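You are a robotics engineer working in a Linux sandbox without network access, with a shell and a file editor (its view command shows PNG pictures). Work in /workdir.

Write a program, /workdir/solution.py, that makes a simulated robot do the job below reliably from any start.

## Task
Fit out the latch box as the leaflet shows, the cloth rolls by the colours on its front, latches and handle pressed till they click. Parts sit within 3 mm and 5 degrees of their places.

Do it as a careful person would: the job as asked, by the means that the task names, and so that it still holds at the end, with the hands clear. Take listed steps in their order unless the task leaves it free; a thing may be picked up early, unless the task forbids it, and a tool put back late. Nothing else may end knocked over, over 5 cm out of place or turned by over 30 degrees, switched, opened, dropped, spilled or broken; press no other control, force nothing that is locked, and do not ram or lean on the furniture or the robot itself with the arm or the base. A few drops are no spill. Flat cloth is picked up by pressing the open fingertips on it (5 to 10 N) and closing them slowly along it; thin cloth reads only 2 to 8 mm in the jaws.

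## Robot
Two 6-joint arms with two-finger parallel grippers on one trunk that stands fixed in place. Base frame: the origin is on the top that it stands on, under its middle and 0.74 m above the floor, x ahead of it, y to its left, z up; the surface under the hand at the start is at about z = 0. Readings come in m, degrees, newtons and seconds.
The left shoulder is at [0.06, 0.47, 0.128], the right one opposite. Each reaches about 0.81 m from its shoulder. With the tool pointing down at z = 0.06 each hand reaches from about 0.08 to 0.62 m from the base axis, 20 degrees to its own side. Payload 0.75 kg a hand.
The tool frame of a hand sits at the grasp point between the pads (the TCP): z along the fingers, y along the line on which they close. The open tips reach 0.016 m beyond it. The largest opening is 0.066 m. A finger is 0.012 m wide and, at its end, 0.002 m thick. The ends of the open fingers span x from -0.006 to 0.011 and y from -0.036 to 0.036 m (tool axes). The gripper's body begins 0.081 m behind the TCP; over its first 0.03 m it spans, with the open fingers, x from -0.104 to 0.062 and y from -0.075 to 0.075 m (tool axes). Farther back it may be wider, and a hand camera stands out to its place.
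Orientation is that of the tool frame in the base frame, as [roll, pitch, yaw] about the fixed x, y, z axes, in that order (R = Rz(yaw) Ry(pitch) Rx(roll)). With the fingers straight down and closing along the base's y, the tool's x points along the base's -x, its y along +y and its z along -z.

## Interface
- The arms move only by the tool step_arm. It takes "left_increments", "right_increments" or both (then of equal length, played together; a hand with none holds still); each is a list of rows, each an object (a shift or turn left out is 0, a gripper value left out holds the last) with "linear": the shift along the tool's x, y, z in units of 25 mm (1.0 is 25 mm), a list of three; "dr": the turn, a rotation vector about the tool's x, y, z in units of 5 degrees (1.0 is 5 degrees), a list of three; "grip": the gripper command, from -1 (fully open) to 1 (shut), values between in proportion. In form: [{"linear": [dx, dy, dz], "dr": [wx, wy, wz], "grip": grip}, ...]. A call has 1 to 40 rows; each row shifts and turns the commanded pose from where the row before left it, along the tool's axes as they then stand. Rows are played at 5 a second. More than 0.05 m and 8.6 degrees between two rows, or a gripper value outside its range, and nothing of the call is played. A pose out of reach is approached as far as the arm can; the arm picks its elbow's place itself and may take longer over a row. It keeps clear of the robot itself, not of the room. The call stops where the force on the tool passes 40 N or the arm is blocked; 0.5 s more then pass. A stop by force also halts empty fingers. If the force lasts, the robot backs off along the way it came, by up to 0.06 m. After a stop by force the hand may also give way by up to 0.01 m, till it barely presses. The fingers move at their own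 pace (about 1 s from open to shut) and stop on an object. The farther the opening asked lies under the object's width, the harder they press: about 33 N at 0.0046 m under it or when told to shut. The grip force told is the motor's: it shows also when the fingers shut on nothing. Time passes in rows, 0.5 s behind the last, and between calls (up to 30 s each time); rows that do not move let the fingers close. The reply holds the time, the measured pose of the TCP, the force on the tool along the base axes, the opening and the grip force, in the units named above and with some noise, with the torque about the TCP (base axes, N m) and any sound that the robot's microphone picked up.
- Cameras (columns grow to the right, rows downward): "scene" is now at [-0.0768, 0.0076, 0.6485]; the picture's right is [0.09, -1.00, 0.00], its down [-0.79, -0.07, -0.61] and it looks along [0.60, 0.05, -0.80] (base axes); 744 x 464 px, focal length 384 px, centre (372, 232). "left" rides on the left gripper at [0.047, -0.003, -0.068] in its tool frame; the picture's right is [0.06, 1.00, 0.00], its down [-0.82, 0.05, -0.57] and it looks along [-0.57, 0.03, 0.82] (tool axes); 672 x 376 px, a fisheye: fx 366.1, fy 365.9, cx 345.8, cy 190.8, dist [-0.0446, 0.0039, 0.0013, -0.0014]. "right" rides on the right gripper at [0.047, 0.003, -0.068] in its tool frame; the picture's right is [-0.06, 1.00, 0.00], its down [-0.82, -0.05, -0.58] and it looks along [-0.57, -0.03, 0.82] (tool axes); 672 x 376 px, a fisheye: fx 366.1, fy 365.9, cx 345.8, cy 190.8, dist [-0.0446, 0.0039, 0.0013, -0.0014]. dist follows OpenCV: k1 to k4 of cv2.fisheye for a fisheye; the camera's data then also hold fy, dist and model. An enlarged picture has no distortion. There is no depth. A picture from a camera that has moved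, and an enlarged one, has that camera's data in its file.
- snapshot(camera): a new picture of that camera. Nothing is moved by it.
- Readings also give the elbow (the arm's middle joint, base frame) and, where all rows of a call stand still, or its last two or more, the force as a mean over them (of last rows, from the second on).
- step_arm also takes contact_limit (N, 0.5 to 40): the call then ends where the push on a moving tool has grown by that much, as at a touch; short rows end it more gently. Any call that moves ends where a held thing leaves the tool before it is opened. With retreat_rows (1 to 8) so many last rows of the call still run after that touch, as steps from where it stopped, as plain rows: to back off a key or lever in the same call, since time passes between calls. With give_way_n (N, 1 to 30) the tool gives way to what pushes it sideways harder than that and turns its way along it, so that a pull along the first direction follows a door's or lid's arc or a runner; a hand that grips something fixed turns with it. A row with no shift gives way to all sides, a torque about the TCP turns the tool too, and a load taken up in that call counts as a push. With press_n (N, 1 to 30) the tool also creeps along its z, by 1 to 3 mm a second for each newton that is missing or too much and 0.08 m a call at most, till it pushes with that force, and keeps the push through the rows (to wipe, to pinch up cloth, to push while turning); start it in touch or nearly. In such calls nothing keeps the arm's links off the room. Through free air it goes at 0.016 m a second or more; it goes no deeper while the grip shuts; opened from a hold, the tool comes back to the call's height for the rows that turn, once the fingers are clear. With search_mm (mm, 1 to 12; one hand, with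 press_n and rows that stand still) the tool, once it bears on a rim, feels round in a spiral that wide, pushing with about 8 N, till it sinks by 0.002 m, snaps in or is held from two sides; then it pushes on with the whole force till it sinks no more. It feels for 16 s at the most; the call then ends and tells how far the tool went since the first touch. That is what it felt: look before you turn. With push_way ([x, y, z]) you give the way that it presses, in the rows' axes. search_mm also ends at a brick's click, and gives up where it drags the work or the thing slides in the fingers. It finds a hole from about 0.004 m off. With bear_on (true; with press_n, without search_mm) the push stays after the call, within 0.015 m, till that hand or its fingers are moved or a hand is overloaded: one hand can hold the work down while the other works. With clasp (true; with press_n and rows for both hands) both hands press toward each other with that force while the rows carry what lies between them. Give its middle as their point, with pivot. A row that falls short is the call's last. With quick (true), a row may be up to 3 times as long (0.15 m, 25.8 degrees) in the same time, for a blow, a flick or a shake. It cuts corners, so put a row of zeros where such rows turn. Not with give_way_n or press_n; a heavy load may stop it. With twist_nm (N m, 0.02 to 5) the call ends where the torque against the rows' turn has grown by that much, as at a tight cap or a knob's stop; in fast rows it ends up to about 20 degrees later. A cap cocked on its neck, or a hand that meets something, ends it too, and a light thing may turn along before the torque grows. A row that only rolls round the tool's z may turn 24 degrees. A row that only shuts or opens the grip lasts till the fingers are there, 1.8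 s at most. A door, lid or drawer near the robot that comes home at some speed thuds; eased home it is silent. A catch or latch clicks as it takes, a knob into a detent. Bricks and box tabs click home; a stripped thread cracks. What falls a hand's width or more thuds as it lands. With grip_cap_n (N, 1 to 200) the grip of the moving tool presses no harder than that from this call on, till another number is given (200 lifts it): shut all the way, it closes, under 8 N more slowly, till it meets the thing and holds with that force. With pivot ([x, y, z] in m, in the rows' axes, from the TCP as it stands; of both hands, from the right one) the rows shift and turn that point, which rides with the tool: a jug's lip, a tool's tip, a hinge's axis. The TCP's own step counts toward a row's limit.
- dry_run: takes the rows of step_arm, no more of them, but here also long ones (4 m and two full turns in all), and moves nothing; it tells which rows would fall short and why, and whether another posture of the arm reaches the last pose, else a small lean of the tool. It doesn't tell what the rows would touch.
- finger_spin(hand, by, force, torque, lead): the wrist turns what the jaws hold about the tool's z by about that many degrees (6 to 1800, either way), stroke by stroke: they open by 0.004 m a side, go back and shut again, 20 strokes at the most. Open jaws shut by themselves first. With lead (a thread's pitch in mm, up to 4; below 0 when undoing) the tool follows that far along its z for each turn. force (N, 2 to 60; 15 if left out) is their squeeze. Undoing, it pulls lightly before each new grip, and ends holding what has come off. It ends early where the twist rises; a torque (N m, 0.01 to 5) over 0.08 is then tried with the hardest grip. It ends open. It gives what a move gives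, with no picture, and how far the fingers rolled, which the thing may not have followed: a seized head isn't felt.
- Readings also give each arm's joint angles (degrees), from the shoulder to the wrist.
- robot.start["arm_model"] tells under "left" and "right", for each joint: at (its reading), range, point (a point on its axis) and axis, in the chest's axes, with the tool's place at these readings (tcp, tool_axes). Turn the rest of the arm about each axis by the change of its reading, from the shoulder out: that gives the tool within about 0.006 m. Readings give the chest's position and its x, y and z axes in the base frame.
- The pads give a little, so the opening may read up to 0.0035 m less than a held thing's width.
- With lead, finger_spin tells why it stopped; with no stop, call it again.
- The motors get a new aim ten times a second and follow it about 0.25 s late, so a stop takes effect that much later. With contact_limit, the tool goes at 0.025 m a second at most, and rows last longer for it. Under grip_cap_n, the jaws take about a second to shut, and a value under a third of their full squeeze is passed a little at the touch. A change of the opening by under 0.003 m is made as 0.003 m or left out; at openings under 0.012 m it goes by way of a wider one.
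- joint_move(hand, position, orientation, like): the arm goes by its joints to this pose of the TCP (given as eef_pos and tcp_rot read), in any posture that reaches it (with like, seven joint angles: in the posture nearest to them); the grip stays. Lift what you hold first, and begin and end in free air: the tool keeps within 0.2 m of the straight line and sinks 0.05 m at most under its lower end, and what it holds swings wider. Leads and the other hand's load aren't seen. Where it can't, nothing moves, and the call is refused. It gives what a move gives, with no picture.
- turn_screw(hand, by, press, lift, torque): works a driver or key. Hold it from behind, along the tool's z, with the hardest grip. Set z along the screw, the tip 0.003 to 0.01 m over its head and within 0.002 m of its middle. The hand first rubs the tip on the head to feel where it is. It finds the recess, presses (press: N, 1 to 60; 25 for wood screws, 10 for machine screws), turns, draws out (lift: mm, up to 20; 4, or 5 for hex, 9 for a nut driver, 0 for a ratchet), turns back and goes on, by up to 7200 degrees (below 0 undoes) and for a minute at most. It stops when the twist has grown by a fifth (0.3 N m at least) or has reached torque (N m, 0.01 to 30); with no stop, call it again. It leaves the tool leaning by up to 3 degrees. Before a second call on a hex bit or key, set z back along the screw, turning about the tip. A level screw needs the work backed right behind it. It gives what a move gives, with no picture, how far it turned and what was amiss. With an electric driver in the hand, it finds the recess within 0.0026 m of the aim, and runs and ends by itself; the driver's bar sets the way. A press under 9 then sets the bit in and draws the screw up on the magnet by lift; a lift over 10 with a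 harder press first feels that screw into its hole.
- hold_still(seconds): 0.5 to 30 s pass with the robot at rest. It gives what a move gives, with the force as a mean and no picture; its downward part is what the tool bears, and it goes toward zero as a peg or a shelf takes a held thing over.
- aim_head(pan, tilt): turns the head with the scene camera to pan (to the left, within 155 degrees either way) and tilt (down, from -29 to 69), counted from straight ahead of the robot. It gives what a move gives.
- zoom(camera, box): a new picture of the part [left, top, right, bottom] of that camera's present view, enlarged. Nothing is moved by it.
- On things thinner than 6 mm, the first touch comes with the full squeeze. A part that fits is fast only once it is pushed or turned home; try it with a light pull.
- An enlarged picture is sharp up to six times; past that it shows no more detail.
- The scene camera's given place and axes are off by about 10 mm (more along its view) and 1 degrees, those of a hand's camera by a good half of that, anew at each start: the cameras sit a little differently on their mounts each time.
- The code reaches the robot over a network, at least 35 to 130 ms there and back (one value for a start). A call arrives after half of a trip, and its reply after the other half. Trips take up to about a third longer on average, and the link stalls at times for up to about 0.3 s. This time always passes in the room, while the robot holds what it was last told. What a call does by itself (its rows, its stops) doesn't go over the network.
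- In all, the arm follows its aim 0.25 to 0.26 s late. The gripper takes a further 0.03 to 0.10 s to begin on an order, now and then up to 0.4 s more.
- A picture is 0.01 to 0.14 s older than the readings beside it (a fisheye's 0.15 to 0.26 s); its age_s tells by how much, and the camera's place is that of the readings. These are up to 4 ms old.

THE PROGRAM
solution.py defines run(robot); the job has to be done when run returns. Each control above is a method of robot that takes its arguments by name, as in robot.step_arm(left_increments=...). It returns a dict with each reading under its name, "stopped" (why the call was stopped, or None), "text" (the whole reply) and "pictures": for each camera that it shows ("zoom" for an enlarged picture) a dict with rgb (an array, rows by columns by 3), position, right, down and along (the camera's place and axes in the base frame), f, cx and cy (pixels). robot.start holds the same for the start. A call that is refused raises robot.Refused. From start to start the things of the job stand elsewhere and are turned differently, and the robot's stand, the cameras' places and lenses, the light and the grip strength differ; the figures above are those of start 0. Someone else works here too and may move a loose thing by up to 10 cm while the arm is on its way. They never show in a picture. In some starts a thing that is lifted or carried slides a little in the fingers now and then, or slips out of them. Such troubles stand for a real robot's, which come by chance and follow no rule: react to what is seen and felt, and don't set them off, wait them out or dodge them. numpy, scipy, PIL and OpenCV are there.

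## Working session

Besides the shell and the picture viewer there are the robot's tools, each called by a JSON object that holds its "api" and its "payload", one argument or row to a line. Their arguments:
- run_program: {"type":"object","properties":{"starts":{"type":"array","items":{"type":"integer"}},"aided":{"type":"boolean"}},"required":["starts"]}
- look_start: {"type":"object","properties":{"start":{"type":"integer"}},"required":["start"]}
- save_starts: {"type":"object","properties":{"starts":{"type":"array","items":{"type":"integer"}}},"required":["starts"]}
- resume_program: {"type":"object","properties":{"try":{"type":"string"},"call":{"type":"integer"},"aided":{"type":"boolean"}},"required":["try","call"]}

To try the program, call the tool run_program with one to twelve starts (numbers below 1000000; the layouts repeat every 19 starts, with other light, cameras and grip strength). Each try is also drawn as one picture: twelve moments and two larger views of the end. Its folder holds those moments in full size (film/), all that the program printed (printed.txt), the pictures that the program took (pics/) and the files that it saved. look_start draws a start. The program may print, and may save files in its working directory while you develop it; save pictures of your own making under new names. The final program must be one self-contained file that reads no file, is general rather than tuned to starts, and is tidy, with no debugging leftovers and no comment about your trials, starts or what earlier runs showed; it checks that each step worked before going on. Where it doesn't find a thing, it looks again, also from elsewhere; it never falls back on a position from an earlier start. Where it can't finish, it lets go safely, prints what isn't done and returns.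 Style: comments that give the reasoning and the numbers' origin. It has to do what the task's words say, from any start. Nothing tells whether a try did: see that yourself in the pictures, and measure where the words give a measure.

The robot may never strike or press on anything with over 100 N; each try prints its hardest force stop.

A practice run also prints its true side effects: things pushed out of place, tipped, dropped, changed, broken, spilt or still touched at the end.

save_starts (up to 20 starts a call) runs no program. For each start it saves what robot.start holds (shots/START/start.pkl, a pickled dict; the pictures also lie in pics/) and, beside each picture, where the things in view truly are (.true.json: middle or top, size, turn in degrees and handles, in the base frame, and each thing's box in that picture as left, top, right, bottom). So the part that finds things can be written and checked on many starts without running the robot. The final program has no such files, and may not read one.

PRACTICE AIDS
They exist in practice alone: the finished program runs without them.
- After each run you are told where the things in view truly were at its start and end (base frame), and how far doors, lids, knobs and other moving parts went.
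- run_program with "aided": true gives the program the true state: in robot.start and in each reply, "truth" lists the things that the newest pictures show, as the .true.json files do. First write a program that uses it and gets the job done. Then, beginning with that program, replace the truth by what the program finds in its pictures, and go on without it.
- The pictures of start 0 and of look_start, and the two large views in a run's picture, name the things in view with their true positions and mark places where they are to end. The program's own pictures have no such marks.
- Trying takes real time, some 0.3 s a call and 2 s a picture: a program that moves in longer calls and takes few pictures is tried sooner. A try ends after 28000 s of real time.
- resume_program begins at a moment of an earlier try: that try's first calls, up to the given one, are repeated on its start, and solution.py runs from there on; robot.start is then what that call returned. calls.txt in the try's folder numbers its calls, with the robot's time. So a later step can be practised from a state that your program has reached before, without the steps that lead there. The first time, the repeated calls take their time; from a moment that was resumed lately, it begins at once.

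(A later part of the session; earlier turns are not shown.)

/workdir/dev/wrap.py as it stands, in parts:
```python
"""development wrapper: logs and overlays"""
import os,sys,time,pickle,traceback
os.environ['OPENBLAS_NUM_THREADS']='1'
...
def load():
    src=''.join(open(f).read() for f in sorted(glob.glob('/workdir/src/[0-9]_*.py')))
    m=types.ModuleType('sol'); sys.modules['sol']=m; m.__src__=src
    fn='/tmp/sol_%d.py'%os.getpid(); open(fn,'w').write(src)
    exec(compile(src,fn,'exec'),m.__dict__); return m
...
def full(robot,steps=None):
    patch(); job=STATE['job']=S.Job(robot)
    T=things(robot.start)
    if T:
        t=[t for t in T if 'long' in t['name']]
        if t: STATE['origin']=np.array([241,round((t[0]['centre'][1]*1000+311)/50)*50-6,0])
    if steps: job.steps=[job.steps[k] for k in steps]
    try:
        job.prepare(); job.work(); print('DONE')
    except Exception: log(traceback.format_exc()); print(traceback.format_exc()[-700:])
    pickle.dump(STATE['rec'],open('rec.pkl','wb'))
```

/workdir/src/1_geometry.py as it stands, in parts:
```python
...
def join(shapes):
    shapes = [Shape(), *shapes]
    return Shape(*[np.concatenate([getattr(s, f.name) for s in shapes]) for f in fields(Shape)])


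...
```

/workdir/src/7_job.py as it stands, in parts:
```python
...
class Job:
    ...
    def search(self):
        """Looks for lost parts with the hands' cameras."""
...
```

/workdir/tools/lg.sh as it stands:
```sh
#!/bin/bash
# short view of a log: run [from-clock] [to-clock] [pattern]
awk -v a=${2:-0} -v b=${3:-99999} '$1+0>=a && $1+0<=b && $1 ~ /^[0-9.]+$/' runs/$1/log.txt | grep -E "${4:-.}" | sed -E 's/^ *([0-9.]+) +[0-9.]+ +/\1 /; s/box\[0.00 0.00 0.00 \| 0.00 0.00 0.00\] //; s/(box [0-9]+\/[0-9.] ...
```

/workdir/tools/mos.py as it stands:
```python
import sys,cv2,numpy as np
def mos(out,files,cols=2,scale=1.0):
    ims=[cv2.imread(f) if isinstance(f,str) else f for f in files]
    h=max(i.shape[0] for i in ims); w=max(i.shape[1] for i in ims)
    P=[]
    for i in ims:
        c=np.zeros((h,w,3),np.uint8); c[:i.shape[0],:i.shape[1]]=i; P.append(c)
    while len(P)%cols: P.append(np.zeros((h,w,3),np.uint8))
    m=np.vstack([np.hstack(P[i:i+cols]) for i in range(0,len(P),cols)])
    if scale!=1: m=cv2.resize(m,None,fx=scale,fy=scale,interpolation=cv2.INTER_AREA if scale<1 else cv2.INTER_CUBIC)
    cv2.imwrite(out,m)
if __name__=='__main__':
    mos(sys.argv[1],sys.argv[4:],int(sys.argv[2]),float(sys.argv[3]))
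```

```bash
cd /workdir && sed -i 's/print(traceback.format_exc()\[-700:\])/print(traceback.format_exc()[-160:])/; s/^import os,sys,time,pickle,traceback/import os,sys,time,pickle,traceback,warnings; warnings.simplefilter("ignore")/' dev/wrap.py; W=210 tools/lg.sh 017_start0 340 9999 "=====|look True|heard|press|put/|slid" | sed -E 's/to \([^)]*\)//' | tail -32; echo; W=210 tools/lg.sh 017_start7 370 9999 "=====|look |heard|press|put/|slid|<<" | sed -E 's/to \([^)]*\)//' | tail -22
```

```text
342.5 advance/fit/press l n=2  off [0.01 0.00 -0.11 | 0.00 -0.10 -0.08] F [ 4. -7. 12.] load (0.5 142.1 71.6 | -0.3 0.1 179.9)
344.1 advance/fit/press l n=2  off [-0.10 0.10 -0.10 | 0.00 -0.00 0.10] F [-1.  0.  9.] load (0.3 142.2 71.6 | -0.3 0.0 -179.9)
345.8 advance/fit/press l n=2  off [-0.27 0.22 -0.29 | 0.21 -0.19 -0.25] F [ 1. -2. 15.] load (0.2 142.4 71.5 | -0.5 0.2 179.7)
347.4 << step_arm None ['heard: snap']
347.4 advance/fit/press l n=2  off [-0.20 0.60 -1.19 | 0.10 0.00 -0.00] F [ 3. -2. 17.] load (0.1 142.7 70.5 | -0.4 0.0 180.0)
349.1 advance/fit/press l n=2  off [0.01 0.01 0.19 | 0.01 -0.10 0.02] F [ 3. -4.  1.] load (0.2 142.7 70.7 | -0.4 0.2 180.0)
349.1 look True  latch (0.0 142.8 70.9 | -0.1 0.1 -180.0) lid (0.0 -0.5 74.0 | 0 0.0 -0.1) 
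349.1 slid? 116/0.65 [0.58 -1.38 -1.54 | 0.24 -0.11 0.05]
353.2 look True  latch (-0.1 142.8 70.9 | -0.1 0.1 -179.8) 
353.2 ===== handle (120.6 -319.7 10.0 | 0.0 0.0 24.1) -> (0.0 -0.5 111.8 | 0.0 0.0 -0.1) 0.6s ('right', 'cost 0.9', 'via', '(0.0 -0.5 111.8 | 0.0 0.0 -0.1)', 'tilt 12 12', 'bend 106 63')
369.5 look True  handle (120.6 -319.8 10.0 | 0.0 0.0 23.9) 
374.1 look True  handle (120.7 -319.9 10.0 | 0.0 0 24.0) 
384.6 move/put/travel r n=28  off [-1.14 -0.53 -0.79 | -0.10 0.12 0.04] F [-1. -2. -5.] load (-1.8 -1.0 137.4 | -0.1 0.2 -0.1)
384.6 look True  handle (-1.9 -0.8 137.8 | -0.2 0.9 -0.1) lid (-0.2 -0.3 74.0 | 0 0.0 -0.0) 
384.6 slid? 254/0.83 [-0.46 -0.05 0.12 | -0.09 0.59 -0.00]
397.6 look True  handle (-0.8 -0.6 129.1 | 0.4 1.5 -0.2) lid (-0.5 -0.3 74.0 | 0 0.0 0.0) 
397.6 slid? 259/0.80 [-0.23 0.01 0.07 | 0.00 0.29 0.02]
405.9 move/put/nudge r n=6  off [-0.24 0.16 -0.30 | 0.11 0.11 -0.02] F [ 1.  4. -1.] load (-0.5 -0.2 117.5 | -0.8 0.7 -0.1)
407.9 move/put/nudge r n=4  off [-0.34 -0.28 2.27 | 0.37 0.03 -0.02] F [-3. -8. -3.] load (-1.0 -1.1 114.1 | -1.1 1.0 -0.2)
407.9 look True  handle (-1.2 -1.2 114.3 | -1.0 1.2 -0.1) lid (-0.3 -0.6 74.0 | 0 0.0 0.0) 
407.9 slid? 227/0.89 [-0.09 -0.02 0.06 | -0.04 0.11 0.00]
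410.5 advance/fit/press r n=2  off [-0.00 -0.10 -0.10 | -0.00 -0.10 0.08] F [2. 3. 8.] load (-1.1 -1.3 114.2 | -1.0 1.1 -0.0)
412.1 advance/fit/press r n=2  off [0.01 -0.10 -0.40 | 0.01 0.10 0.02] F [ 1.  2. 10.] load (-1.3 -1.3 113.9 | -1.0 1.3 -0.1)
413.8 advance/fit/press r n=2  off [-0.01 -0.40 -0.41 | -0.10 -0.09 -0.02] F [ 1.  1. 14.] load (-1.1 -1.7 113.9 | -1.1 1.1 -0.2)
415.4 advance/fit/press r n=2  off [0.10 -0.50 -0.51 | -0.10 0.00 -0.00] F [-0.  2. 16.] load (-1.1 -1.8 113.8 | -1.1 1.2 -0.1)
417.1 advance/fit/press r n=2  off [0.09 -0.59 -0.61 | -0.20 0.01 0.00] F [ 1.  3. 18.] load (-1.1 -2.0 113.7 | -1.2 1.2 -0.1)
418.7 << step_arm None ['heard: snap']
418.7 advance/fit/press r n=2  off [-0.01 -0.39 -1.42 | -0.20 -0.09 0.08] F [ 6. 14. 24.] load (-1.1 -1.8 112.9 | -1.2 1.1 -0.1)
420.3 advance/fit/press r n=2  off [-0.20 0.10 0.01 | 0.10 -0.00 -0.00] F [-1.  0. -2.] load (-1.3 -1.6 112.9 | -1.1 1.1 -0.1)
420.3 look True  handle (-1.5 -1.0 113.2 | -0.3 1.4 -0.1) lid (-0.5 -0.8 74.0 | 0 0.0 0.1) 
420.3 slid? 226/0.92 [-0.07 0.06 0.02 | 0.12 0.08 0.04]
425.0 look True  handle (-1.5 -1.0 113.2 | -0.3 1.4 -0.2) 

388.5 slid? 309/0.84 [-0.34 -0.04 -0.03 | -0.05 0.52 -0.02]
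388.5 fit 053 look 0.4s cam[-0.10 -0.05 0.05 | -0.03 -0.00 -0.02] box 572/0.52 board 238/0.21 roll 1/0.00 handle 307/0.88[-0.25 -0.02 0.07 | -0.00 0.30 0.00] lid 678/0.39[-0.02 0.01 0.00 | 0.00 -0.00 -0.02]
388.5 look True  handle (-1.7 -0.8 114.1 | -0.5 1.1 -0.4) lid (-1.0 -0.7 74.0 | 0.0 0.0 -0.2) 
388.5 slid? 308/0.87 [-0.15 -0.02 -0.02 | -0.04 0.24 -0.02]
393.4 fit 054 look 0.3s cam[-0.10 0.33 0.61 | -0.04 -0.00 0.06] box 730/0.53 board 229/0.29 roll 7/0.43 handle 329/0.80[-0.02 0.22 0.00 | 0.00 0.00 -0.24]
393.4 look True  handle (-1.7 -0.6 114.1 | -0.5 1.1 -0.6) 
393.4 ===== handle (-1.7 -0.6 114.1 | -0.5 1.1 -0.6) -> (-1.0 -0.7 111.8 | 0.0 0.0 -0.2) 0.8s ('right', 'cost 0.3', 'via', '(-1.0 -0.7 111.8 | 0.0 0.0 -0.2)', 'tilt 12 12', 'bend 62 64')
403.8 fit 055 look 0.4s cam[-0.02 -0.15 0.23 | 0.01 0.17 0.22] box 1524/0.59 board 746/0.74 handle 230/0.94[-0.00 -0.03 0.00 | -0.00 -0.00 0.17]
403.8 look True  handle (-1.7 -0.6 114.1 | -0.5 1.1 -0.5) 
408.0 fit 056 look 0.3s cam[0.08 -0.11 0.22 | 0.06 -0.02 -0.05] box 313/0.28 board 149/0.36 handle 138/0.83[-0.07 -0.28 0.00 | 0.00 0.00 0.01]
408.0 look True  handle (-1.8 -0.9 114.1 | -0.5 1.1 -0.5) 
412.7 move/put/nudge r n=3  off [0.63 0.01 2.13 | 0.18 -0.32 -0.01] F [3. 6. 5.] load (-1.1 -1.0 113.9 | -0.6 0.9 -0.4)
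412.7 fit 057 look 0.5s cam[0.16 0.10 -0.06 | -0.01 0.01 -0.04] box 690/0.38 board 291/0.33 roll 4/0.25 handle 232/0.84[-0.26 0.42 0.02 | 0.36 0.31 0.14] lid 806/0.32[0.07 -0.04 0.00 | -0.00 0.00 0.02]
412.7 look True  handle (-1.4 -0.6 113.9 | -0.3 1.2 -0.3) lid (-0.9 -0.7 74.0 | 0.0 0.0 -0.2) 
412.7 slid? 219/0.86 [-0.15 0.11 0.08 | 0.36 0.14 0.17]
415.1 advance/fit/press r n=2  off [-0.00 0.01 0.01 | 0.01 -0.20 0.06] F [1. 1. 7.] load (-1.2 -0.5 113.9 | -0.2 1.0 -0.2)
416.7 advance/fit/press r n=2  off [-0.00 -0.19 -0.09 | -0.09 -0.20 0.06] F [ 7. 14. 18.] load (-1.2 -0.8 113.8 | -0.4 1.0 -0.2)
418.2 advance/fit/press r n=2  off [-0.00 -0.39 -0.19 | -0.09 -0.20 -0.04] F [ 2.  8. 17.] load (-1.2 -1.0 113.7 | -0.4 1.0 -0.3)
419.8 advance/fit/press r n=2  off [0.10 -0.70 -0.29 | -0.10 -0.20 0.16] F [ 5. 10. 20.] load (-1.1 -1.3 113.6 | -0.4 1.0 -0.1)
421.4 advance/fit/press r n=2  off [0.10 -0.79 -0.39 | -0.09 -0.20 0.06] F [ 6. 16. 28.] load (-1.1 -1.4 113.5 | -0.4 1.0 -0.2)
422.9 << step_arm stopped in row 5 (right hand): the force on the tool passed its limit at 40 N (the readings are from after the stop); the commanded pose is now the measured one ['heard: snap', 'stops so far: 
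422.9 advance/fit/press r n=2  off [-0.20 -0.29 -1.00 | -0.10 -0.10 0.18] F [3. 8. 6.] load (-1.5 -0.9 112.9 | -0.4 1.1 -0.1)
```

```bash
cd /workdir && python - <<'E'
import sys; sys.path.insert(0,'dev')
from wrap import *
job,=pickle.load(open(glob.glob('runs/017_start0/setback*.pkl')[0],'rb'))
print(job.link.readings['text']); print(list(job.link.readings))
rows=[]
for run in ('017_start0','017_start7','017_start4'):
    R=pickle.load(open(f'runs/{run}/rec.pkl','rb'))
    for r in R:
        if 'press' in r['by']:
            lead=r['cmds'][-1]-r['end']-(r['fv'][:,0]+r['fv'][:,1]*r['lev'])
            J=r['J'].copy(); J[:3]/=1000
            tau=J.T@np.r_[r['F'],r['M']]
            rows.append((lead,tau)); 
            if run[-1]=='7': print(r['args'][1].get('force'),np.degrees(lead),tau)
L=np.array([r[0] for r in rows]);T=np.array([r[1] for r in rows])
for k in range(6):
    A=np.c_[L[:,k],np.ones(len(L))]; c=np.linalg.lstsq(A,-T[:,k],rcond=None)[0]; print(k,c,np.std(A@c+T[:,k]))
E
```

```text
clock: 287.7
left_eef_pos: [0.243, 0.1498, 0.1156]
left_tcp_rot: [178.8, -54.3, -86.3]
left_force: [0.3, -1.6, -4.7]
left_moment: [-0.12, 0.03, 0.04]
left_opening: 0.0428
left_grip_force: 33.0
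left_joint angles: [41.8, -8.4, 0.0, 140.7, 85.0, 36.0, 65.9]
left_elbow: [0.0709, 0.4601, 0.434]
right_eef_pos: [0.2213, -0.5411, 0.2796]
right_tcp_rot: [-179.0, -0.8, 154.5]
right_force: [0.2, -0.5, -1.3]
right_moment: [-0.02, 0.0, 0.01]
right_opening: 0.0539
right_grip_force: 0.1
right_joint angles: [-22.7, -33.0, 0.0, 110.0, -1.0, 103.8, 2.5]
right_elbow: [-0.0451, -0.4259, 0.4121]
left joints allow a turn about the tool's z of: [240.0, -110.0]
chest position: [0.0002, -0.0, 0.1281]
chest axes: [[1.0, 0.0, 0.0], [0.0, 1.0, 0.0], [0.0, 0.0, 1.0]]
head pan, tilt: [0.1, 55.9]
['stopped', 'text', 'clock', 'left_eef_pos', 'left_tcp_rot', 'left_force', 'left_moment', 'left_opening', 'left_grip_force', 'left_joint angles', 'left_elbow', 'right_eef_pos', 'right_tcp_rot', 'right_force', 'right_moment', 'right_opening', 'right_grip_force', 'right_joint angles', 'right_elbow', "left joints allow a turn about the tool's z of", 'chest position', 'chest axes', 'head pan, tilt', 'truth']Traceback (most recent call last):
  File "<stdin>", line 17, in <module>
IndexError: too many indices for array: array is 1-dimensional, but 2 were indexed
```

```bash
cd /workdir && python - <<'E'
import sys; sys.path.insert(0,'dev')
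from wrap import *
rows=[]
for run in ('017_start0','017_start7','017_start4'):
    R=pickle.load(open(f'runs/{run}/rec.pkl','rb'))
    for r in R:
        if r['args'][1].get('force',0)>10:
            lead=r['cmds'][-1]-r['end']-(r['fv'][:,0]+r['fv'][:,1]*r['lev'])
            J=r['J'].copy(); J[:3]/=1000
            tau=J.T@np.r_[r['F'],r['M']]
            rows.append((lead,tau)); 
            if r['load']=='handle' or run[-1]=='7': print(r['load'],r['args'][1].get('force'),np.degrees(lead),tau,r['F'])
L=np.array([r[0] for r in rows]);T=np.array([r[1] for r in rows])
for k in range(6):
    A=np.c_[L[:,k],np.ones(len(L))]; c=np.linalg.lstsq(A,-T[:,k],rcond=None)[0]; print(k,c,np.std(A@c+T[:,k]))
E
```

```text
handle 12 [-0.03  1.31  0.51 -0.17  0.34  0.05] [-0.12 -4.06 -3.66  0.32 -1.27 -0.01] [1.5, 3.0, 7.7]
handle 16 [ 0.05  1.68  0.73 -0.44  0.39  0.07] [ 0.11 -5.52 -4.49  0.33 -1.41  0.02] [0.6, 2.4, 10.1]
handle 20 [-0.04  2.15  0.87 -0.28  0.48 -0.06] [-0.09 -6.98 -5.07  0.2  -0.97 -0.  ] [0.6, 1.1, 13.6]
handle 24 [ 0.02  2.56  1.07 -0.47  0.54  0.02] [ 0.45 -8.6  -6.38  0.63 -1.45  0.01] [-0.2, 2.0, 16.3]
handle 28 [ 0.01  2.93  1.34 -0.51  0.52 -0.  ] [-0.03 -9.55 -7.41  0.35 -1.82 -0.01] [1.3, 3.2, 18.4]
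handle 32 [-0.04  3.33  1.42 -0.51  0.78  0.03] [ -0.53 -11.51 -11.33   0.51  -3.64   0.07] [6.4, 13.5, 24.5]
latch 12 [-0.01  0.92  0.56 -0.25  0.16 -0.05] [-0.19 -3.53 -5.51  0.32 -1.91  0.01] [4.7, 7.1, 9.4]
latch 16 [-0.05  1.27  0.69 -0.28  0.31 -0.03] [ 0.06 -4.16 -4.5   0.2  -1.41 -0.06] [1.4, 2.8, 9.8]
latch 20 [-0.06  1.61  0.82 -0.38  0.42 -0.15] [-0.01 -5.29 -6.08  0.54 -1.68  0.09] [2.5, 4.8, 13.6]
latch 24 [-0.05  1.9   1.01 -0.54  0.48  0.19] [ 0.56 -6.09 -5.04  0.52 -0.99 -0.  ] [-1.7, 0.5, 14.8]
latch 28 [-0.11  2.08  1.19 -0.48  0.55 -0.04] [ 0.09 -7.77 -8.28  0.63 -2.2  -0.02] [2.6, 5.1, 19.5]
latch 12 [0.05 0.98 0.56 0.16 0.25 0.02] [-0.36 -2.99 -2.59 -0.47 -0.55 -0.05] [-0.7, -0.9, 7.1]
latch 16 [0.13 1.33 0.7  0.09 0.34 0.19] [ 0.12 -4.95 -4.9  -0.53 -1.11 -0.11] [1.5, -2.5, 12.4]
latch 20 [-0.04  1.65  0.9   0.53  0.39 -0.34] [-0.28 -5.95 -4.54 -0.75 -0.51 -0.13] [-1.3, 0.4, 14.9]
latch 24 [0.02 1.82 1.13 0.42 0.5  0.51] [ 0.43 -7.19 -8.15 -0.9  -2.03 -0.3 ] [4.3, -6.7, 18.7]
handle 12 [-0.07  1.32  0.51 -0.12  0.38 -0.01] [-0.15 -3.7  -2.91  0.3  -0.84 -0.02] [0.8, 1.0, 6.8]
handle 16 [-0.08  1.72  0.74 -0.17  0.37 -0.03] [-0.65 -8.   -9.21  0.34 -3.56  0.01] [7.1, 14.2, 17.7]
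handle 20 [-0.08  2.18  0.85 -0.25  0.52 -0.13] [ 0.46 -8.19 -7.48  0.44 -2.27 -0.01] [2.0, 7.7, 16.8]
handle 24 [-0.04  2.64  0.97 -0.39  0.62  0.12] [-0.17 -9.85 -9.55  0.5  -3.27 -0.04] [4.6, 10.5, 20.1]
handle 28 [-0.04  3.09  1.11 -0.47  0.75  0.02] [ -0.08 -13.04 -12.82   0.73  -4.03   0.03] [6.4, 15.6, 28.1]
handle 32 [-0.05  3.39  1.38 -0.68  0.84  0.14] [-0.18 -1.98 -3.21 -0.1  -1.38 -0.01] [3.4, 7.5, 5.5]
0 [-60.6   -0.05] 0.33597928270714406
1 [154.94   1.16] 1.7887858601561386
2 [280.04   1.65] 2.2919994609191385
3 [60.74  0.05] 0.22566035950191526
4 [196.14   0.09] 0.8340169387840826
5 [13.19  0.02] 0.060870618400799374
```

```bash
cd /workdir && W=200 tools/lg.sh 017_start4 130 470 "=====|PRINT|heard|survey|^ *[0-9.]+ +[0-9.]+ +latch" | head -50; W=200 tools/lg.sh 017_start4 155 170 | head -20
```

```text
166.1 PRINT Trying again: no clear way was found for the hand.
169.2 PRINT Trying again: no clear way was found for the hand.
213.6 ===== latch (-5.0 -144.8 73.3 | -0.5 0.4 -0.0) -> (-0.7 -142.9 70.5 | 0.0 0.0 -0.1) 0.3s ('right', 'cost 0.4', 'via', '(-0.7 -142.9 70.5 | 0.0 0.0 -0.1)', 'tilt 11 12', 'bend 83 83')
218.8 PRINT Setback: the latch is not where it was.
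227.4 survey 10.2s
227.4 latch 7 None 15 0.27 0.00
227.4 latch 7 (59.7 -400.0 11.4 | 0.0 0.0 -0.7) 33 0.97 0.97
227.4 survey picture 33
242.7 survey 5.2s
242.7 latch 7 None 7 1.00 0.00
242.7 survey picture 35
251.5 survey 6.0s
251.5 latch 7 None 0 0.00 0.00
251.5 survey picture 37
262.9 survey 5.6s
262.9 latch 7 None 0 0.00 0.00
262.9 survey picture 39
275.3 survey 6.3s
275.3 latch 7 None 0 0.00 0.00
275.3 survey picture 41
285.5 survey 4.8s
285.5 latch 7 None 1 0.00 0.00
285.5 survey picture 43
295.7 survey 4.8s
295.7 latch 7 (-4.3 -136.2 18.0 | 90.0 0.0 -0.1) 2 0.50 0.70
295.7 survey picture 45
295.7 ===== latch (-4.3 -136.2 18.0 | 90.0 0.0 -0.1) -> (-0.8 -142.9 70.5 | 0.0 0.0 -0.1) 0.3s None
295.7 ===== latch (59.7 -400.0 11.4 | 0.0 0.0 -0.7) -> (-0.8 -142.9 70.5 | 0.0 0.0 -0.1) 0.3s ('right', 'cost 0.8', 'via', '(-0.8 -142.9 70.5 | 0.0 0.0 -0.1)', 'tilt 12 12', 'bend 123 83')
361.9 << step_arm None ['heard: snap']
367.7 ===== latch (-4.3 -136.2 18.0 | 90.0 0.0 -0.1) -> (-0.2 142.3 70.5 | 0.0 0.0 -0.1) 0.3s None
367.7 PRINT Setback: no part for the left latch is found or within reach.
376.7 survey 12.2s
376.7 latch 7 None 43 0.26 0.45
376.7 survey picture 54
394.0 survey 5.6s
394.0 latch 7 None 0 0.00 0.00
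394.0 survey picture 56
403.2 survey 5.6s
403.2 latch 7 None 3 1.00 0.00
403.2 survey picture 58
414.2 survey 7.0s
414.2 latch 7 None 0 0.00 0.00
414.2 survey picture 60
428.3 survey 7.9s
428.3 latch 7 None 6 0.83 0.00
428.3 survey picture 62
440.0 survey 5.7s
440.0 latch 7 None 0 0.00 0.00
440.0 survey picture 64
451.1 survey 6.5s
155.6 grasp/settle/glide r n=1 to (-17.8 -391.2 40.8 | -180.0 -45.0 82.0) off [1.22 -0.29 -0.73 | -0.20 0.02 -0.42] F [-1.  2. -2.] 
157.2 grasp/settle/nudge r n=2 to (-17.9 -391.1 40.8 | 179.7 -44.9 82.0) off [0.36 -0.16 0.28 | -0.11 0.04 -0.00] F [ 1.  3. -0.] 
159.0 move/grasp/glide r n=3 to (-15.7 -375.8 25.3 | 180.0 -45.0 82.0) off [0.24 0.03 -0.02 | -0.04 0.02 -0.02] F [-2. -1. -2.] 
159.0 fit 025 look 0.3s cam[-0.99 -0.90 -0.80 | -0.03 0.07 -0.22] board 375/0.82 latch 77/0.68[0.94 3.58 0.00 | -0.00 0.00 -1.40]
159.0 look True  latch (-9.3 -334.1 18.0 | -90.0 0 170.6) 
160.9 grasp/settle/glide r n=1 to (-15.6 -372.0 25.3 | -180.0 -45.0 80.6) off [-0.26 -0.74 -0.34 | -0.34 -0.12 -0.06] F [-2.  1.  4.] 
162.5 grasp/settle/nudge r n=2 to (-15.6 -372.0 25.3 | 179.6 -44.7 81.0) off [0.12 -0.49 0.15 | 0.12 -0.28 -0.02] F [-1.  2.  5.] 
166.1 fit/move/glide r n=4 to (-16.1 -372.5 53.2 | 179.9 -44.8 80.9) off [0.03 -0.32 -0.97 | -0.22 -0.02 0.29] F [-2.  2. -2.] load (-10.0 -334.4 44.9 | -89.8 0.1 170.9)
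166.1 PRINT Trying again: no clear way was found for the hand.
169.2 fit/move/glide r n=1 to (-16.1 -372.8 59.2 | 179.8 -44.6 81.2) off [0.00 0.31 0.43 | 0.16 -0.23 0.29] F [-2.  1. -0.] load (-10.2 -334.0 52.5 | -90.0 0.3 171.2)
169.2 PRINT Trying again: no clear way was found for the hand.
```

```bash
cd /workdir && W=170 tools/lg.sh 017_start4 140 220 "^ *[0-9.]+ +[0-9.]+ +fit [0-9]|slid" | sed -E 's/cam\[[^]]*\]//'; python - <<'E'
import cv2,sys
sys.path.insert(0,'tools')
from mos import mos
R='runs/017_start4/'
mos('/tmp/m.jpg',[cv2.imread(R+f'f0{k}.jpg')[:564,:1008] for k in (24,25,26,28)],2,0.7)
E
```

```text
148.1 fit 024 look 0.4s  board 1290/0.89 latch 96/0.57[-0.33 0.20 0.00 | 0.00 0.00 -0.76]
159.0 fit 025 look 0.3s  board 375/0.82 latch 77/0.68[0.94 3.58 0.00 | -0.00 0.00 -1.40]
183.5 fit 026 look 0.3s  box 1278/0.45 board 450/0.56 roll 7/0.43 roll 4/0.00 roll 4/0.50 roll 6/0.00 latch 192/0.56[0.51 -1.09 -
183.5 slid? 187/0.61 [-0.27 -4.28 1.60 | -0.31 0.64 -1.72]
183.5 slid? 187/0.61 [-0.29 -5.42 1.74 | -1.47 0.48 -0.21]
189.4 fit 027 look 0.4s  box 1271/0.46 board 459/0.57 roll 31/0.35 roll 8/0.12 roll 9/0.44 roll 3/0.33 roll 3/0.00 roll 1/0.00 rol
189.4 slid? 187/0.56 [-0.04 -3.39 1.44 | -0.14 0.35 -1.49]
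189.4 slid? 190/0.56 [0.00 -0.11 -0.02 | -0.30 0.00 -0.53]
208.4 fit 028 look 0.4s  box 1407/0.46 board 499/0.53 roll 25/0.08 roll 3/0.00 roll 8/0.50 roll 5/0.00 roll 7/0.57 roll 13/0.31 r
208.4 slid? 149/0.68 [0.59 8.42 -0.89 | 8.01 -0.34 0.37]
208.4 fit 029 look 0.4s  box 1393/0.52 board 496/0.49 roll 8/0.50 roll 7/0.29 roll 13/0.38 roll 2/0.00 latch 147/0.68[0.07 -0.05 0.0
208.4 slid? 148/0.75 [-0.10 -2.48 0.38 | -2.41 -0.09 -0.35]
213.6 fit 030 look 0.4s  box 1585/0.49 board 560/0.51 short 122/0.10 roll 14/0.50 roll 30/0.50 roll 3/0.33 roll 40/0.40 latch 141/
218.8 fit 031 look 0.4s  box 1604/0.63 board 1406/0.75 short 69/0.16 roll 30/0.57 roll 36/0.58 latch 97/0.25[1.36 4.01 0.00 | -0.0
218.8 fit 032 look 0.1s  box 795/0.56 board 372/0.57 roll 29/0.55 roll 36/0.44 latch 61/0.41
```

View /tmp/m.jpg

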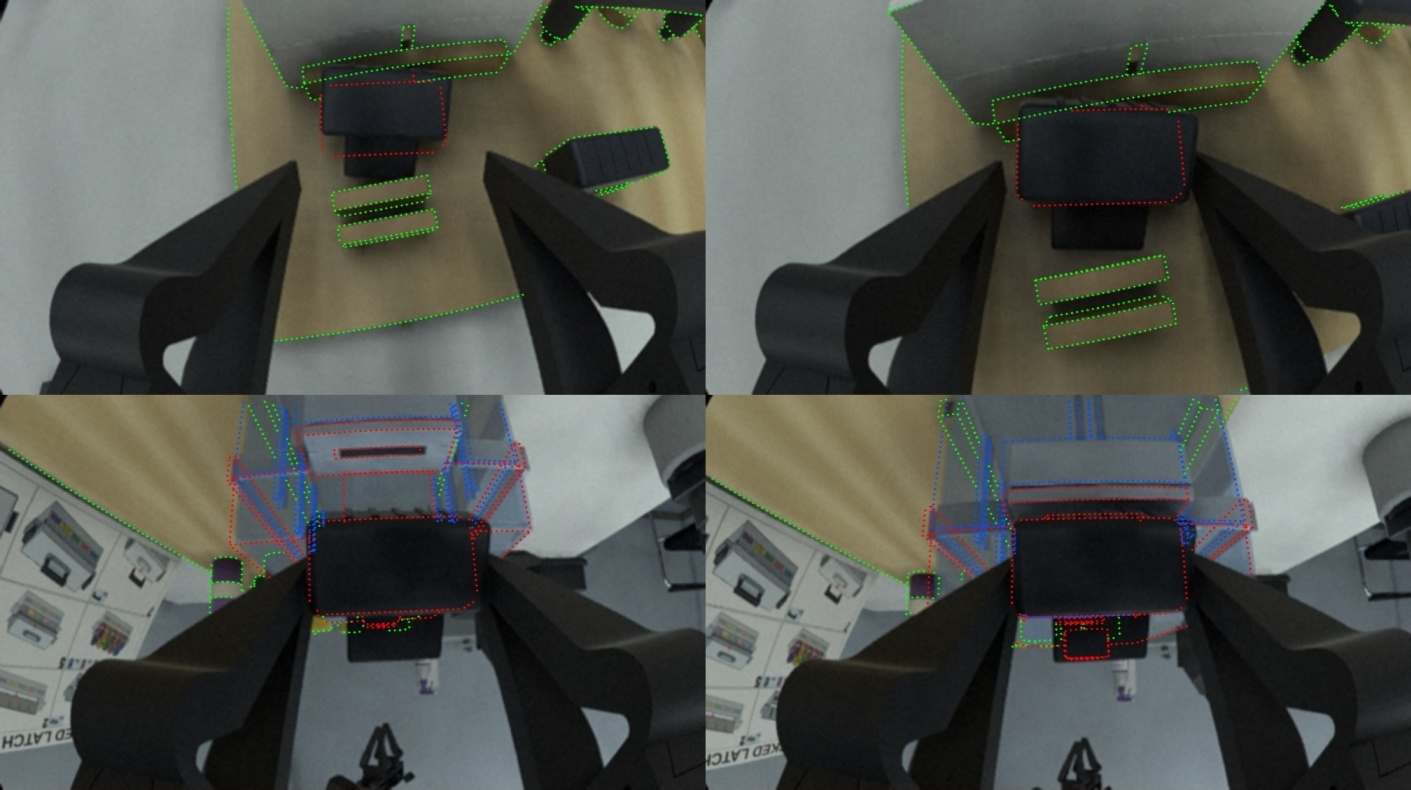

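```bash
cd /workdir && cat > tools/stats.py <<'E'
import re,sys,glob,numpy as np,collections
D=collections.defaultdict(list)
for pat in sys.argv[1:]:
  for f in sorted(glob.glob(f'/workdir/runs/{pat}*/log.txt')):
    L=open(f).read().split('\n'); last=''
    for i,l in enumerate(L):
        m=re.match(r'\s*[\d.]+\s+[\d.]+\s+(\w+/\w+/\w+) [lr] n=',l)
        if m: last=m.group(1); held='load' in l
        if re.search(r'fit \d+ look',l):
            mm=re.search(r' (long|short|roll|lid|latch|handle) (\d+)/([\d.]+)\[',l)
            if mm:
                stage='held' if held else 'after' if 'let_go' in last else 'far' if 'travel' in last else 'near'
                D[mm.group(1),stage].append((float(mm.group(3)),int(mm.group(2)),f.split('/')[3],l.split()[3]))
for k in sorted(D):
    v=sorted(D[k]); a=np.array([x[0] for x in v]); print(k,len(a),np.percentile(a,[10,50,90]).round(2),'seen',int(np.median([x[1] for x in v])),' '.join('%.2f/%d@%s:%s'%(x[0],x[1],x[2].replace('_start','s'),x[3]) for x in v[:3]))
E
python tools/stats.py 012 013 014 015 017_start0 017_start7 017_start6
```

```text
('handle', 'after') 2 [0.81 0.84 0.86] seen 322 0.80/329@017s7:054 0.87/315@017s0:056
('handle', 'far') 3 [0.82 0.92 0.94] seen 230 0.80/254@017s7:048 0.92/203@017s0:050 0.94/230@017s7:055
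('handle', 'held') 9 [0.78 0.84 0.89] seen 258 0.78/257@017s0:052 0.78/323@017s7:050 0.80/258@017s0:053
('handle', 'near') 3 [0.8  0.83 0.97] seen 121 0.79/121@017s7:049 0.83/138@017s7:056 1.00/108@017s0:051
('latch', 'after') 8 [0.74 0.92 0.99] seen 148 0.64/143@017s7:047 0.79/193@017s7:035 0.80/222@017s0:035
('latch', 'far') 9 [0.8  0.86 0.99] seen 118 0.75/159@017s7:036 0.81/123@017s7:024 0.83/109@017s7:043
('latch', 'held') 30 [0.79 0.87 0.95] seen 169 0.71/201@017s7:034 0.74/184@017s7:027 0.77/145@017s7:045
('latch', 'near') 9 [0.71 0.84 0.98] seen 99 0.69/97@017s0:025 0.72/116@017s0:037 0.73/99@017s0:032
('lid', 'after') 3 [0.63 0.65 0.65] seen 1649 0.63/1713@017s7:023 0.65/1633@017s0:023 0.65/1649@017s6:023
('lid', 'far') 10 [0.51 0.58 0.68] seen 458 0.10/400@014s5:017 0.56/475@013s1:122 0.57/457@014s0:017
('lid', 'held') 36 [0.68 0.74 0.77] seen 1706 0.66/1713@013s1:124 0.66/1725@013s1:125 0.67/1745@017s7:019
('lid', 'near') 15 [0.47 0.63 0.66] seen 488 0.44/458@017s0:018 0.46/603@017s7:018 0.49/525@017s6:018
('long', 'far') 6 [0.9  0.98 0.99] seen 159 0.81/248@013s3:017 0.98/153@012s0:017 0.98/244@013s1:017
('long', 'held') 24 [0.85 0.92 0.93] seen 522 0.78/517@013s3:022 0.82/521@013s11:022 0.85/623@013s3:020
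('long', 'near') 12 [0.92 0.97 0.99] seen 175 0.74/291@013s3:018 0.92/185@013s1:018 0.94/175@013s11:018
('roll', 'far') 50 [0.83 0.91 0.98] seen 99 0.77/88@012s0:059 0.81/88@013s11:052 0.81/89@013s1:052
('roll', 'held') 200 [0.8  0.88 0.92] seen 226 0.63/161@013s10:099 0.71/226@013s10:055 0.71/254@013s1:106
('roll', 'near') 100 [0.76 0.86 0.93] seen 134 0.63/98@013s10:100 0.65/80@013s11:079 0.71/78@013s10:072
('short', 'far') 21 [0.99 1.   1.  ] seen 71 0.94/96@012s0:024 0.99/73@012s10:045 0.99/106@013s10:024
('short', 'held') 82 [0.82 0.92 0.95] seen 211 0.71/197@013s3:026 0.72/209@013s3:027 0.73/110@012s0:029
('short', 'near') 41 [0.89 0.98 1.  ] seen 101 0.81/77@013s1:030 0.87/89@012s10:030 0.87/89@013s10:030
```

```bash
cd /workdir && W=200 tools/lg.sh 017_start0 255 325 "put|look True|PRINT|slid|settle|=====" | grep -v "^[0-9.]* fit" | sed -E 's/to \([^)]*\)//; s/lid \(.*//' | head -44
```

```text
257.1 grasp/settle/glide l n=3  off [-0.05 -0.69 0.36 | -0.05 -0.15 -0.02] F [ 0. -1. -2.] 
258.9 look True  latch (-146.4 -178.7 8.0 | 90.0 0.0 180.0) 
273.3 move/put/travel l n=31  off [0.45 -0.03 -0.54 | 0.06 0.05 -0.13] F [ 1.  1. -4.] load (0.4 143.3 100.1 | 0.1 0.0 -0.0)
273.3 look True  latch (0 141.9 100.9 | -0.1 0 0.2) 
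273.3 slid? 194/0.90 [0.05 -0.07 0.01 | -0.14 -0.14 0.05]
275.9 settle/settle/glide l n=2  off [1.39 0.49 -0.77 | 0.21 -0.05 0.08] F [ 3. -1. -4.] load (1.4 143.9 90.9 | 0.2 0 0.0)
277.5 settle/settle/nudge l n=2  off [0.15 -0.79 2.28 | -0.39 -0.41 -0.00] F [ 0.  0. -2.] load (0.3 142.2 94.0 | -0.3 -0.6 -0.2)
279.3 settle/settle/nudge l n=3  off [-0.00 0.08 -0.66 | -0.08 -0.10 -0.20] F [-3. -0. -2.] load (-0.1 143.2 91.1 | -0.1 -0.4 -0.4)
279.3 look True  latch (-0.5 143.2 91.7 | -0.1 -0.4 -0.4) 
279.3 slid? 193/0.93 [0.07 -0.04 0.01 | -0.07 -0.13 0.04]
282.0 settle/settle/nudge l n=3  off [-0.32 0.00 -0.11 | -0.04 0.01 -0.15] F [-0.  0. -2.] load (-0.4 143.1 89.6 | 0.1 -0.2 -0.5)
284.4 move/put/nudge l n=6  off [0.90 -0.89 1.27 | -0.22 -0.42 -0.24] F [-1. -0.  2.] load (1.0 142.3 82.0 | 0.8 0.5 -0.7)
286.2 move/put/glide l n=3  off [1.63 -1.14 7.29 | -1.01 -0.60 -0.00] F [-4.  2. 10.] load (1.9 141.5 81.0 | -1.0 -0.6 -0.0)
287.7 move/put/glide l n=1  off [0.21 -0.42 -0.86 | 0.29 -0.01 0.05] F [ 0. -2. -5.] load (2.2 141.3 86.0 | -0.7 -0.6 -0.0)
287.7 PRINT Trying again: the latch does not go in.
291.6 move/put/travel l n=6  off [0.10 -0.04 -0.09 | -0.04 0.21 0.17] F [ 0.  3. -4.] load (0 143.1 100.6 | -0.1 0.2 0.1)
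291.6 look True  latch (0.0 142.6 100.8 | 0.3 0.0 0.2) 
291.6 slid? 194/0.92 [0.01 0.07 -0.02 | 0.15 -0.05 0.03]
294.0 settle/settle/glide l n=2  off [0.02 0.41 -0.11 | 0.11 -0.27 -0.06] F [-4.  1. -3.] load (0.1 143.7 91.5 | 0.1 -0.3 -0.1)
295.6 settle/settle/nudge l n=2  off [0.66 -0.19 1.06 | -0.06 -0.09 0.05] F [-1.  1. -0.] load (0.7 142.9 92.7 | 0.0 -0.4 -0.2)
297.3 settle/settle/nudge l n=2  off [-0.04 0.37 0.03 | -0.02 -0.12 -0.04] F [-2.  0. -0.] load (-0.1 143.5 91.7 | 0.1 -0.4 -0.3)
297.3 look True  latch (-0.4 143.5 91.7 | 0.5 -0.1 -0.5) 
297.3 slid? 192/0.86 [-0.08 0.06 -0.00 | 0.12 0.14 -0.08]
299.9 settle/settle/nudge l n=3  off [-0.01 0.15 -0.54 | 0.06 0.14 -0.16] F [ 2. -0. -2.] load (-0.2 143.4 89.1 | 0.8 0.3 -0.6)
301.4 settle/settle/glide l n=1  off [0.79 -0.90 0.19 | -0.27 -0.14 0.02] F [ 7. -4. -1.] load (0.8 142.1 89.9 | -0.3 -0.1 -0.0)
303.0 settle/settle/nudge l n=2  off [0.89 -0.48 0.81 | -0.11 -0.45 -0.15] F [ 2. -5. -1.] load (1.1 142.6 90.5 | -0.4 -0.6 -0.1)
304.6 settle/settle/nudge l n=2  off [-0.60 0.82 -1.16 | -0.02 0.07 -0.08] F [-4. -0. -4.] load (-0.7 144.0 88.5 | -0.3 -0.4 -0.3)
306.3 settle/settle/nudge l n=2  off [0.83 -0.40 1.05 | -0.26 -0.23 -0.07] F [-0. -2.  1.] load (0.9 142.6 90.8 | -0.7 -0.8 -0.4)
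307.7 settle/settle/glide l n=1  off [0.14 0.76 -0.50 | -0.01 -0.12 0.01] F [ 3. -2. -1.] load (0.2 143.9 89.2 | 0 -0.1 -0.0)
309.4 settle/settle/nudge l n=2  off [-0.75 -0.12 -0.39 | -0.04 -0.00 -0.09] F [ 3. -3. -1.] load (-0.8 143.0 89.3 | -0.1 -0.2 -0.2)
311.8 move/put/nudge l n=6  off [0.64 -0.34 -0.15 | -0.00 -0.07 -0.11] F [ 1. -3.  0.] load (0.6 142.8 80.5 | 0.8 0.8 -0.3)
313.5 move/put/glide l n=2  off [0.48 -0.07 0.37 | 0.06 0.01 0.13] F [ 3. -0. -3.] load (0.4 143.1 73.8 | 0.0 0.0 0.1)
315.4 move/put/nudge l n=3  off [0.44 -0.58 1.41 | 0.05 -0.30 -0.23] F [ 1. -2.  2.] load (0.5 142.6 71.9 | 0.4 0.1 -0.2)
315.4 look True  latch (0.2 142.6 71.5 | 0.8 0.3 -0.1) 
315.4 slid? 170/0.95 [-0.03 0.02 -0.00 | 0.05 0.04 -0.03]
315.4 look True  latch (0.1 142.6 71.5 | 0.7 0.3 -0.1) 
315.4 slid? 170/0.96 [-0.03 0.01 0.00 | 0.02 0.03 -0.00]
320.3 look True  latch (0.2 142.8 71.5 | 0.7 0.3 -0.0) 
320.3 ===== latch (0.2 142.8 71.5 | 0.7 0.3 -0.0) -> (0.5 142.5 70.5 | 0.0 0.0 -0.1) 0.3s ('left', 'cost 0.6', 'via', '(0.5 142.5 70.5 | 0.0 0.0 179.9)', 'tilt 11 12', 'bend 101 101')
```

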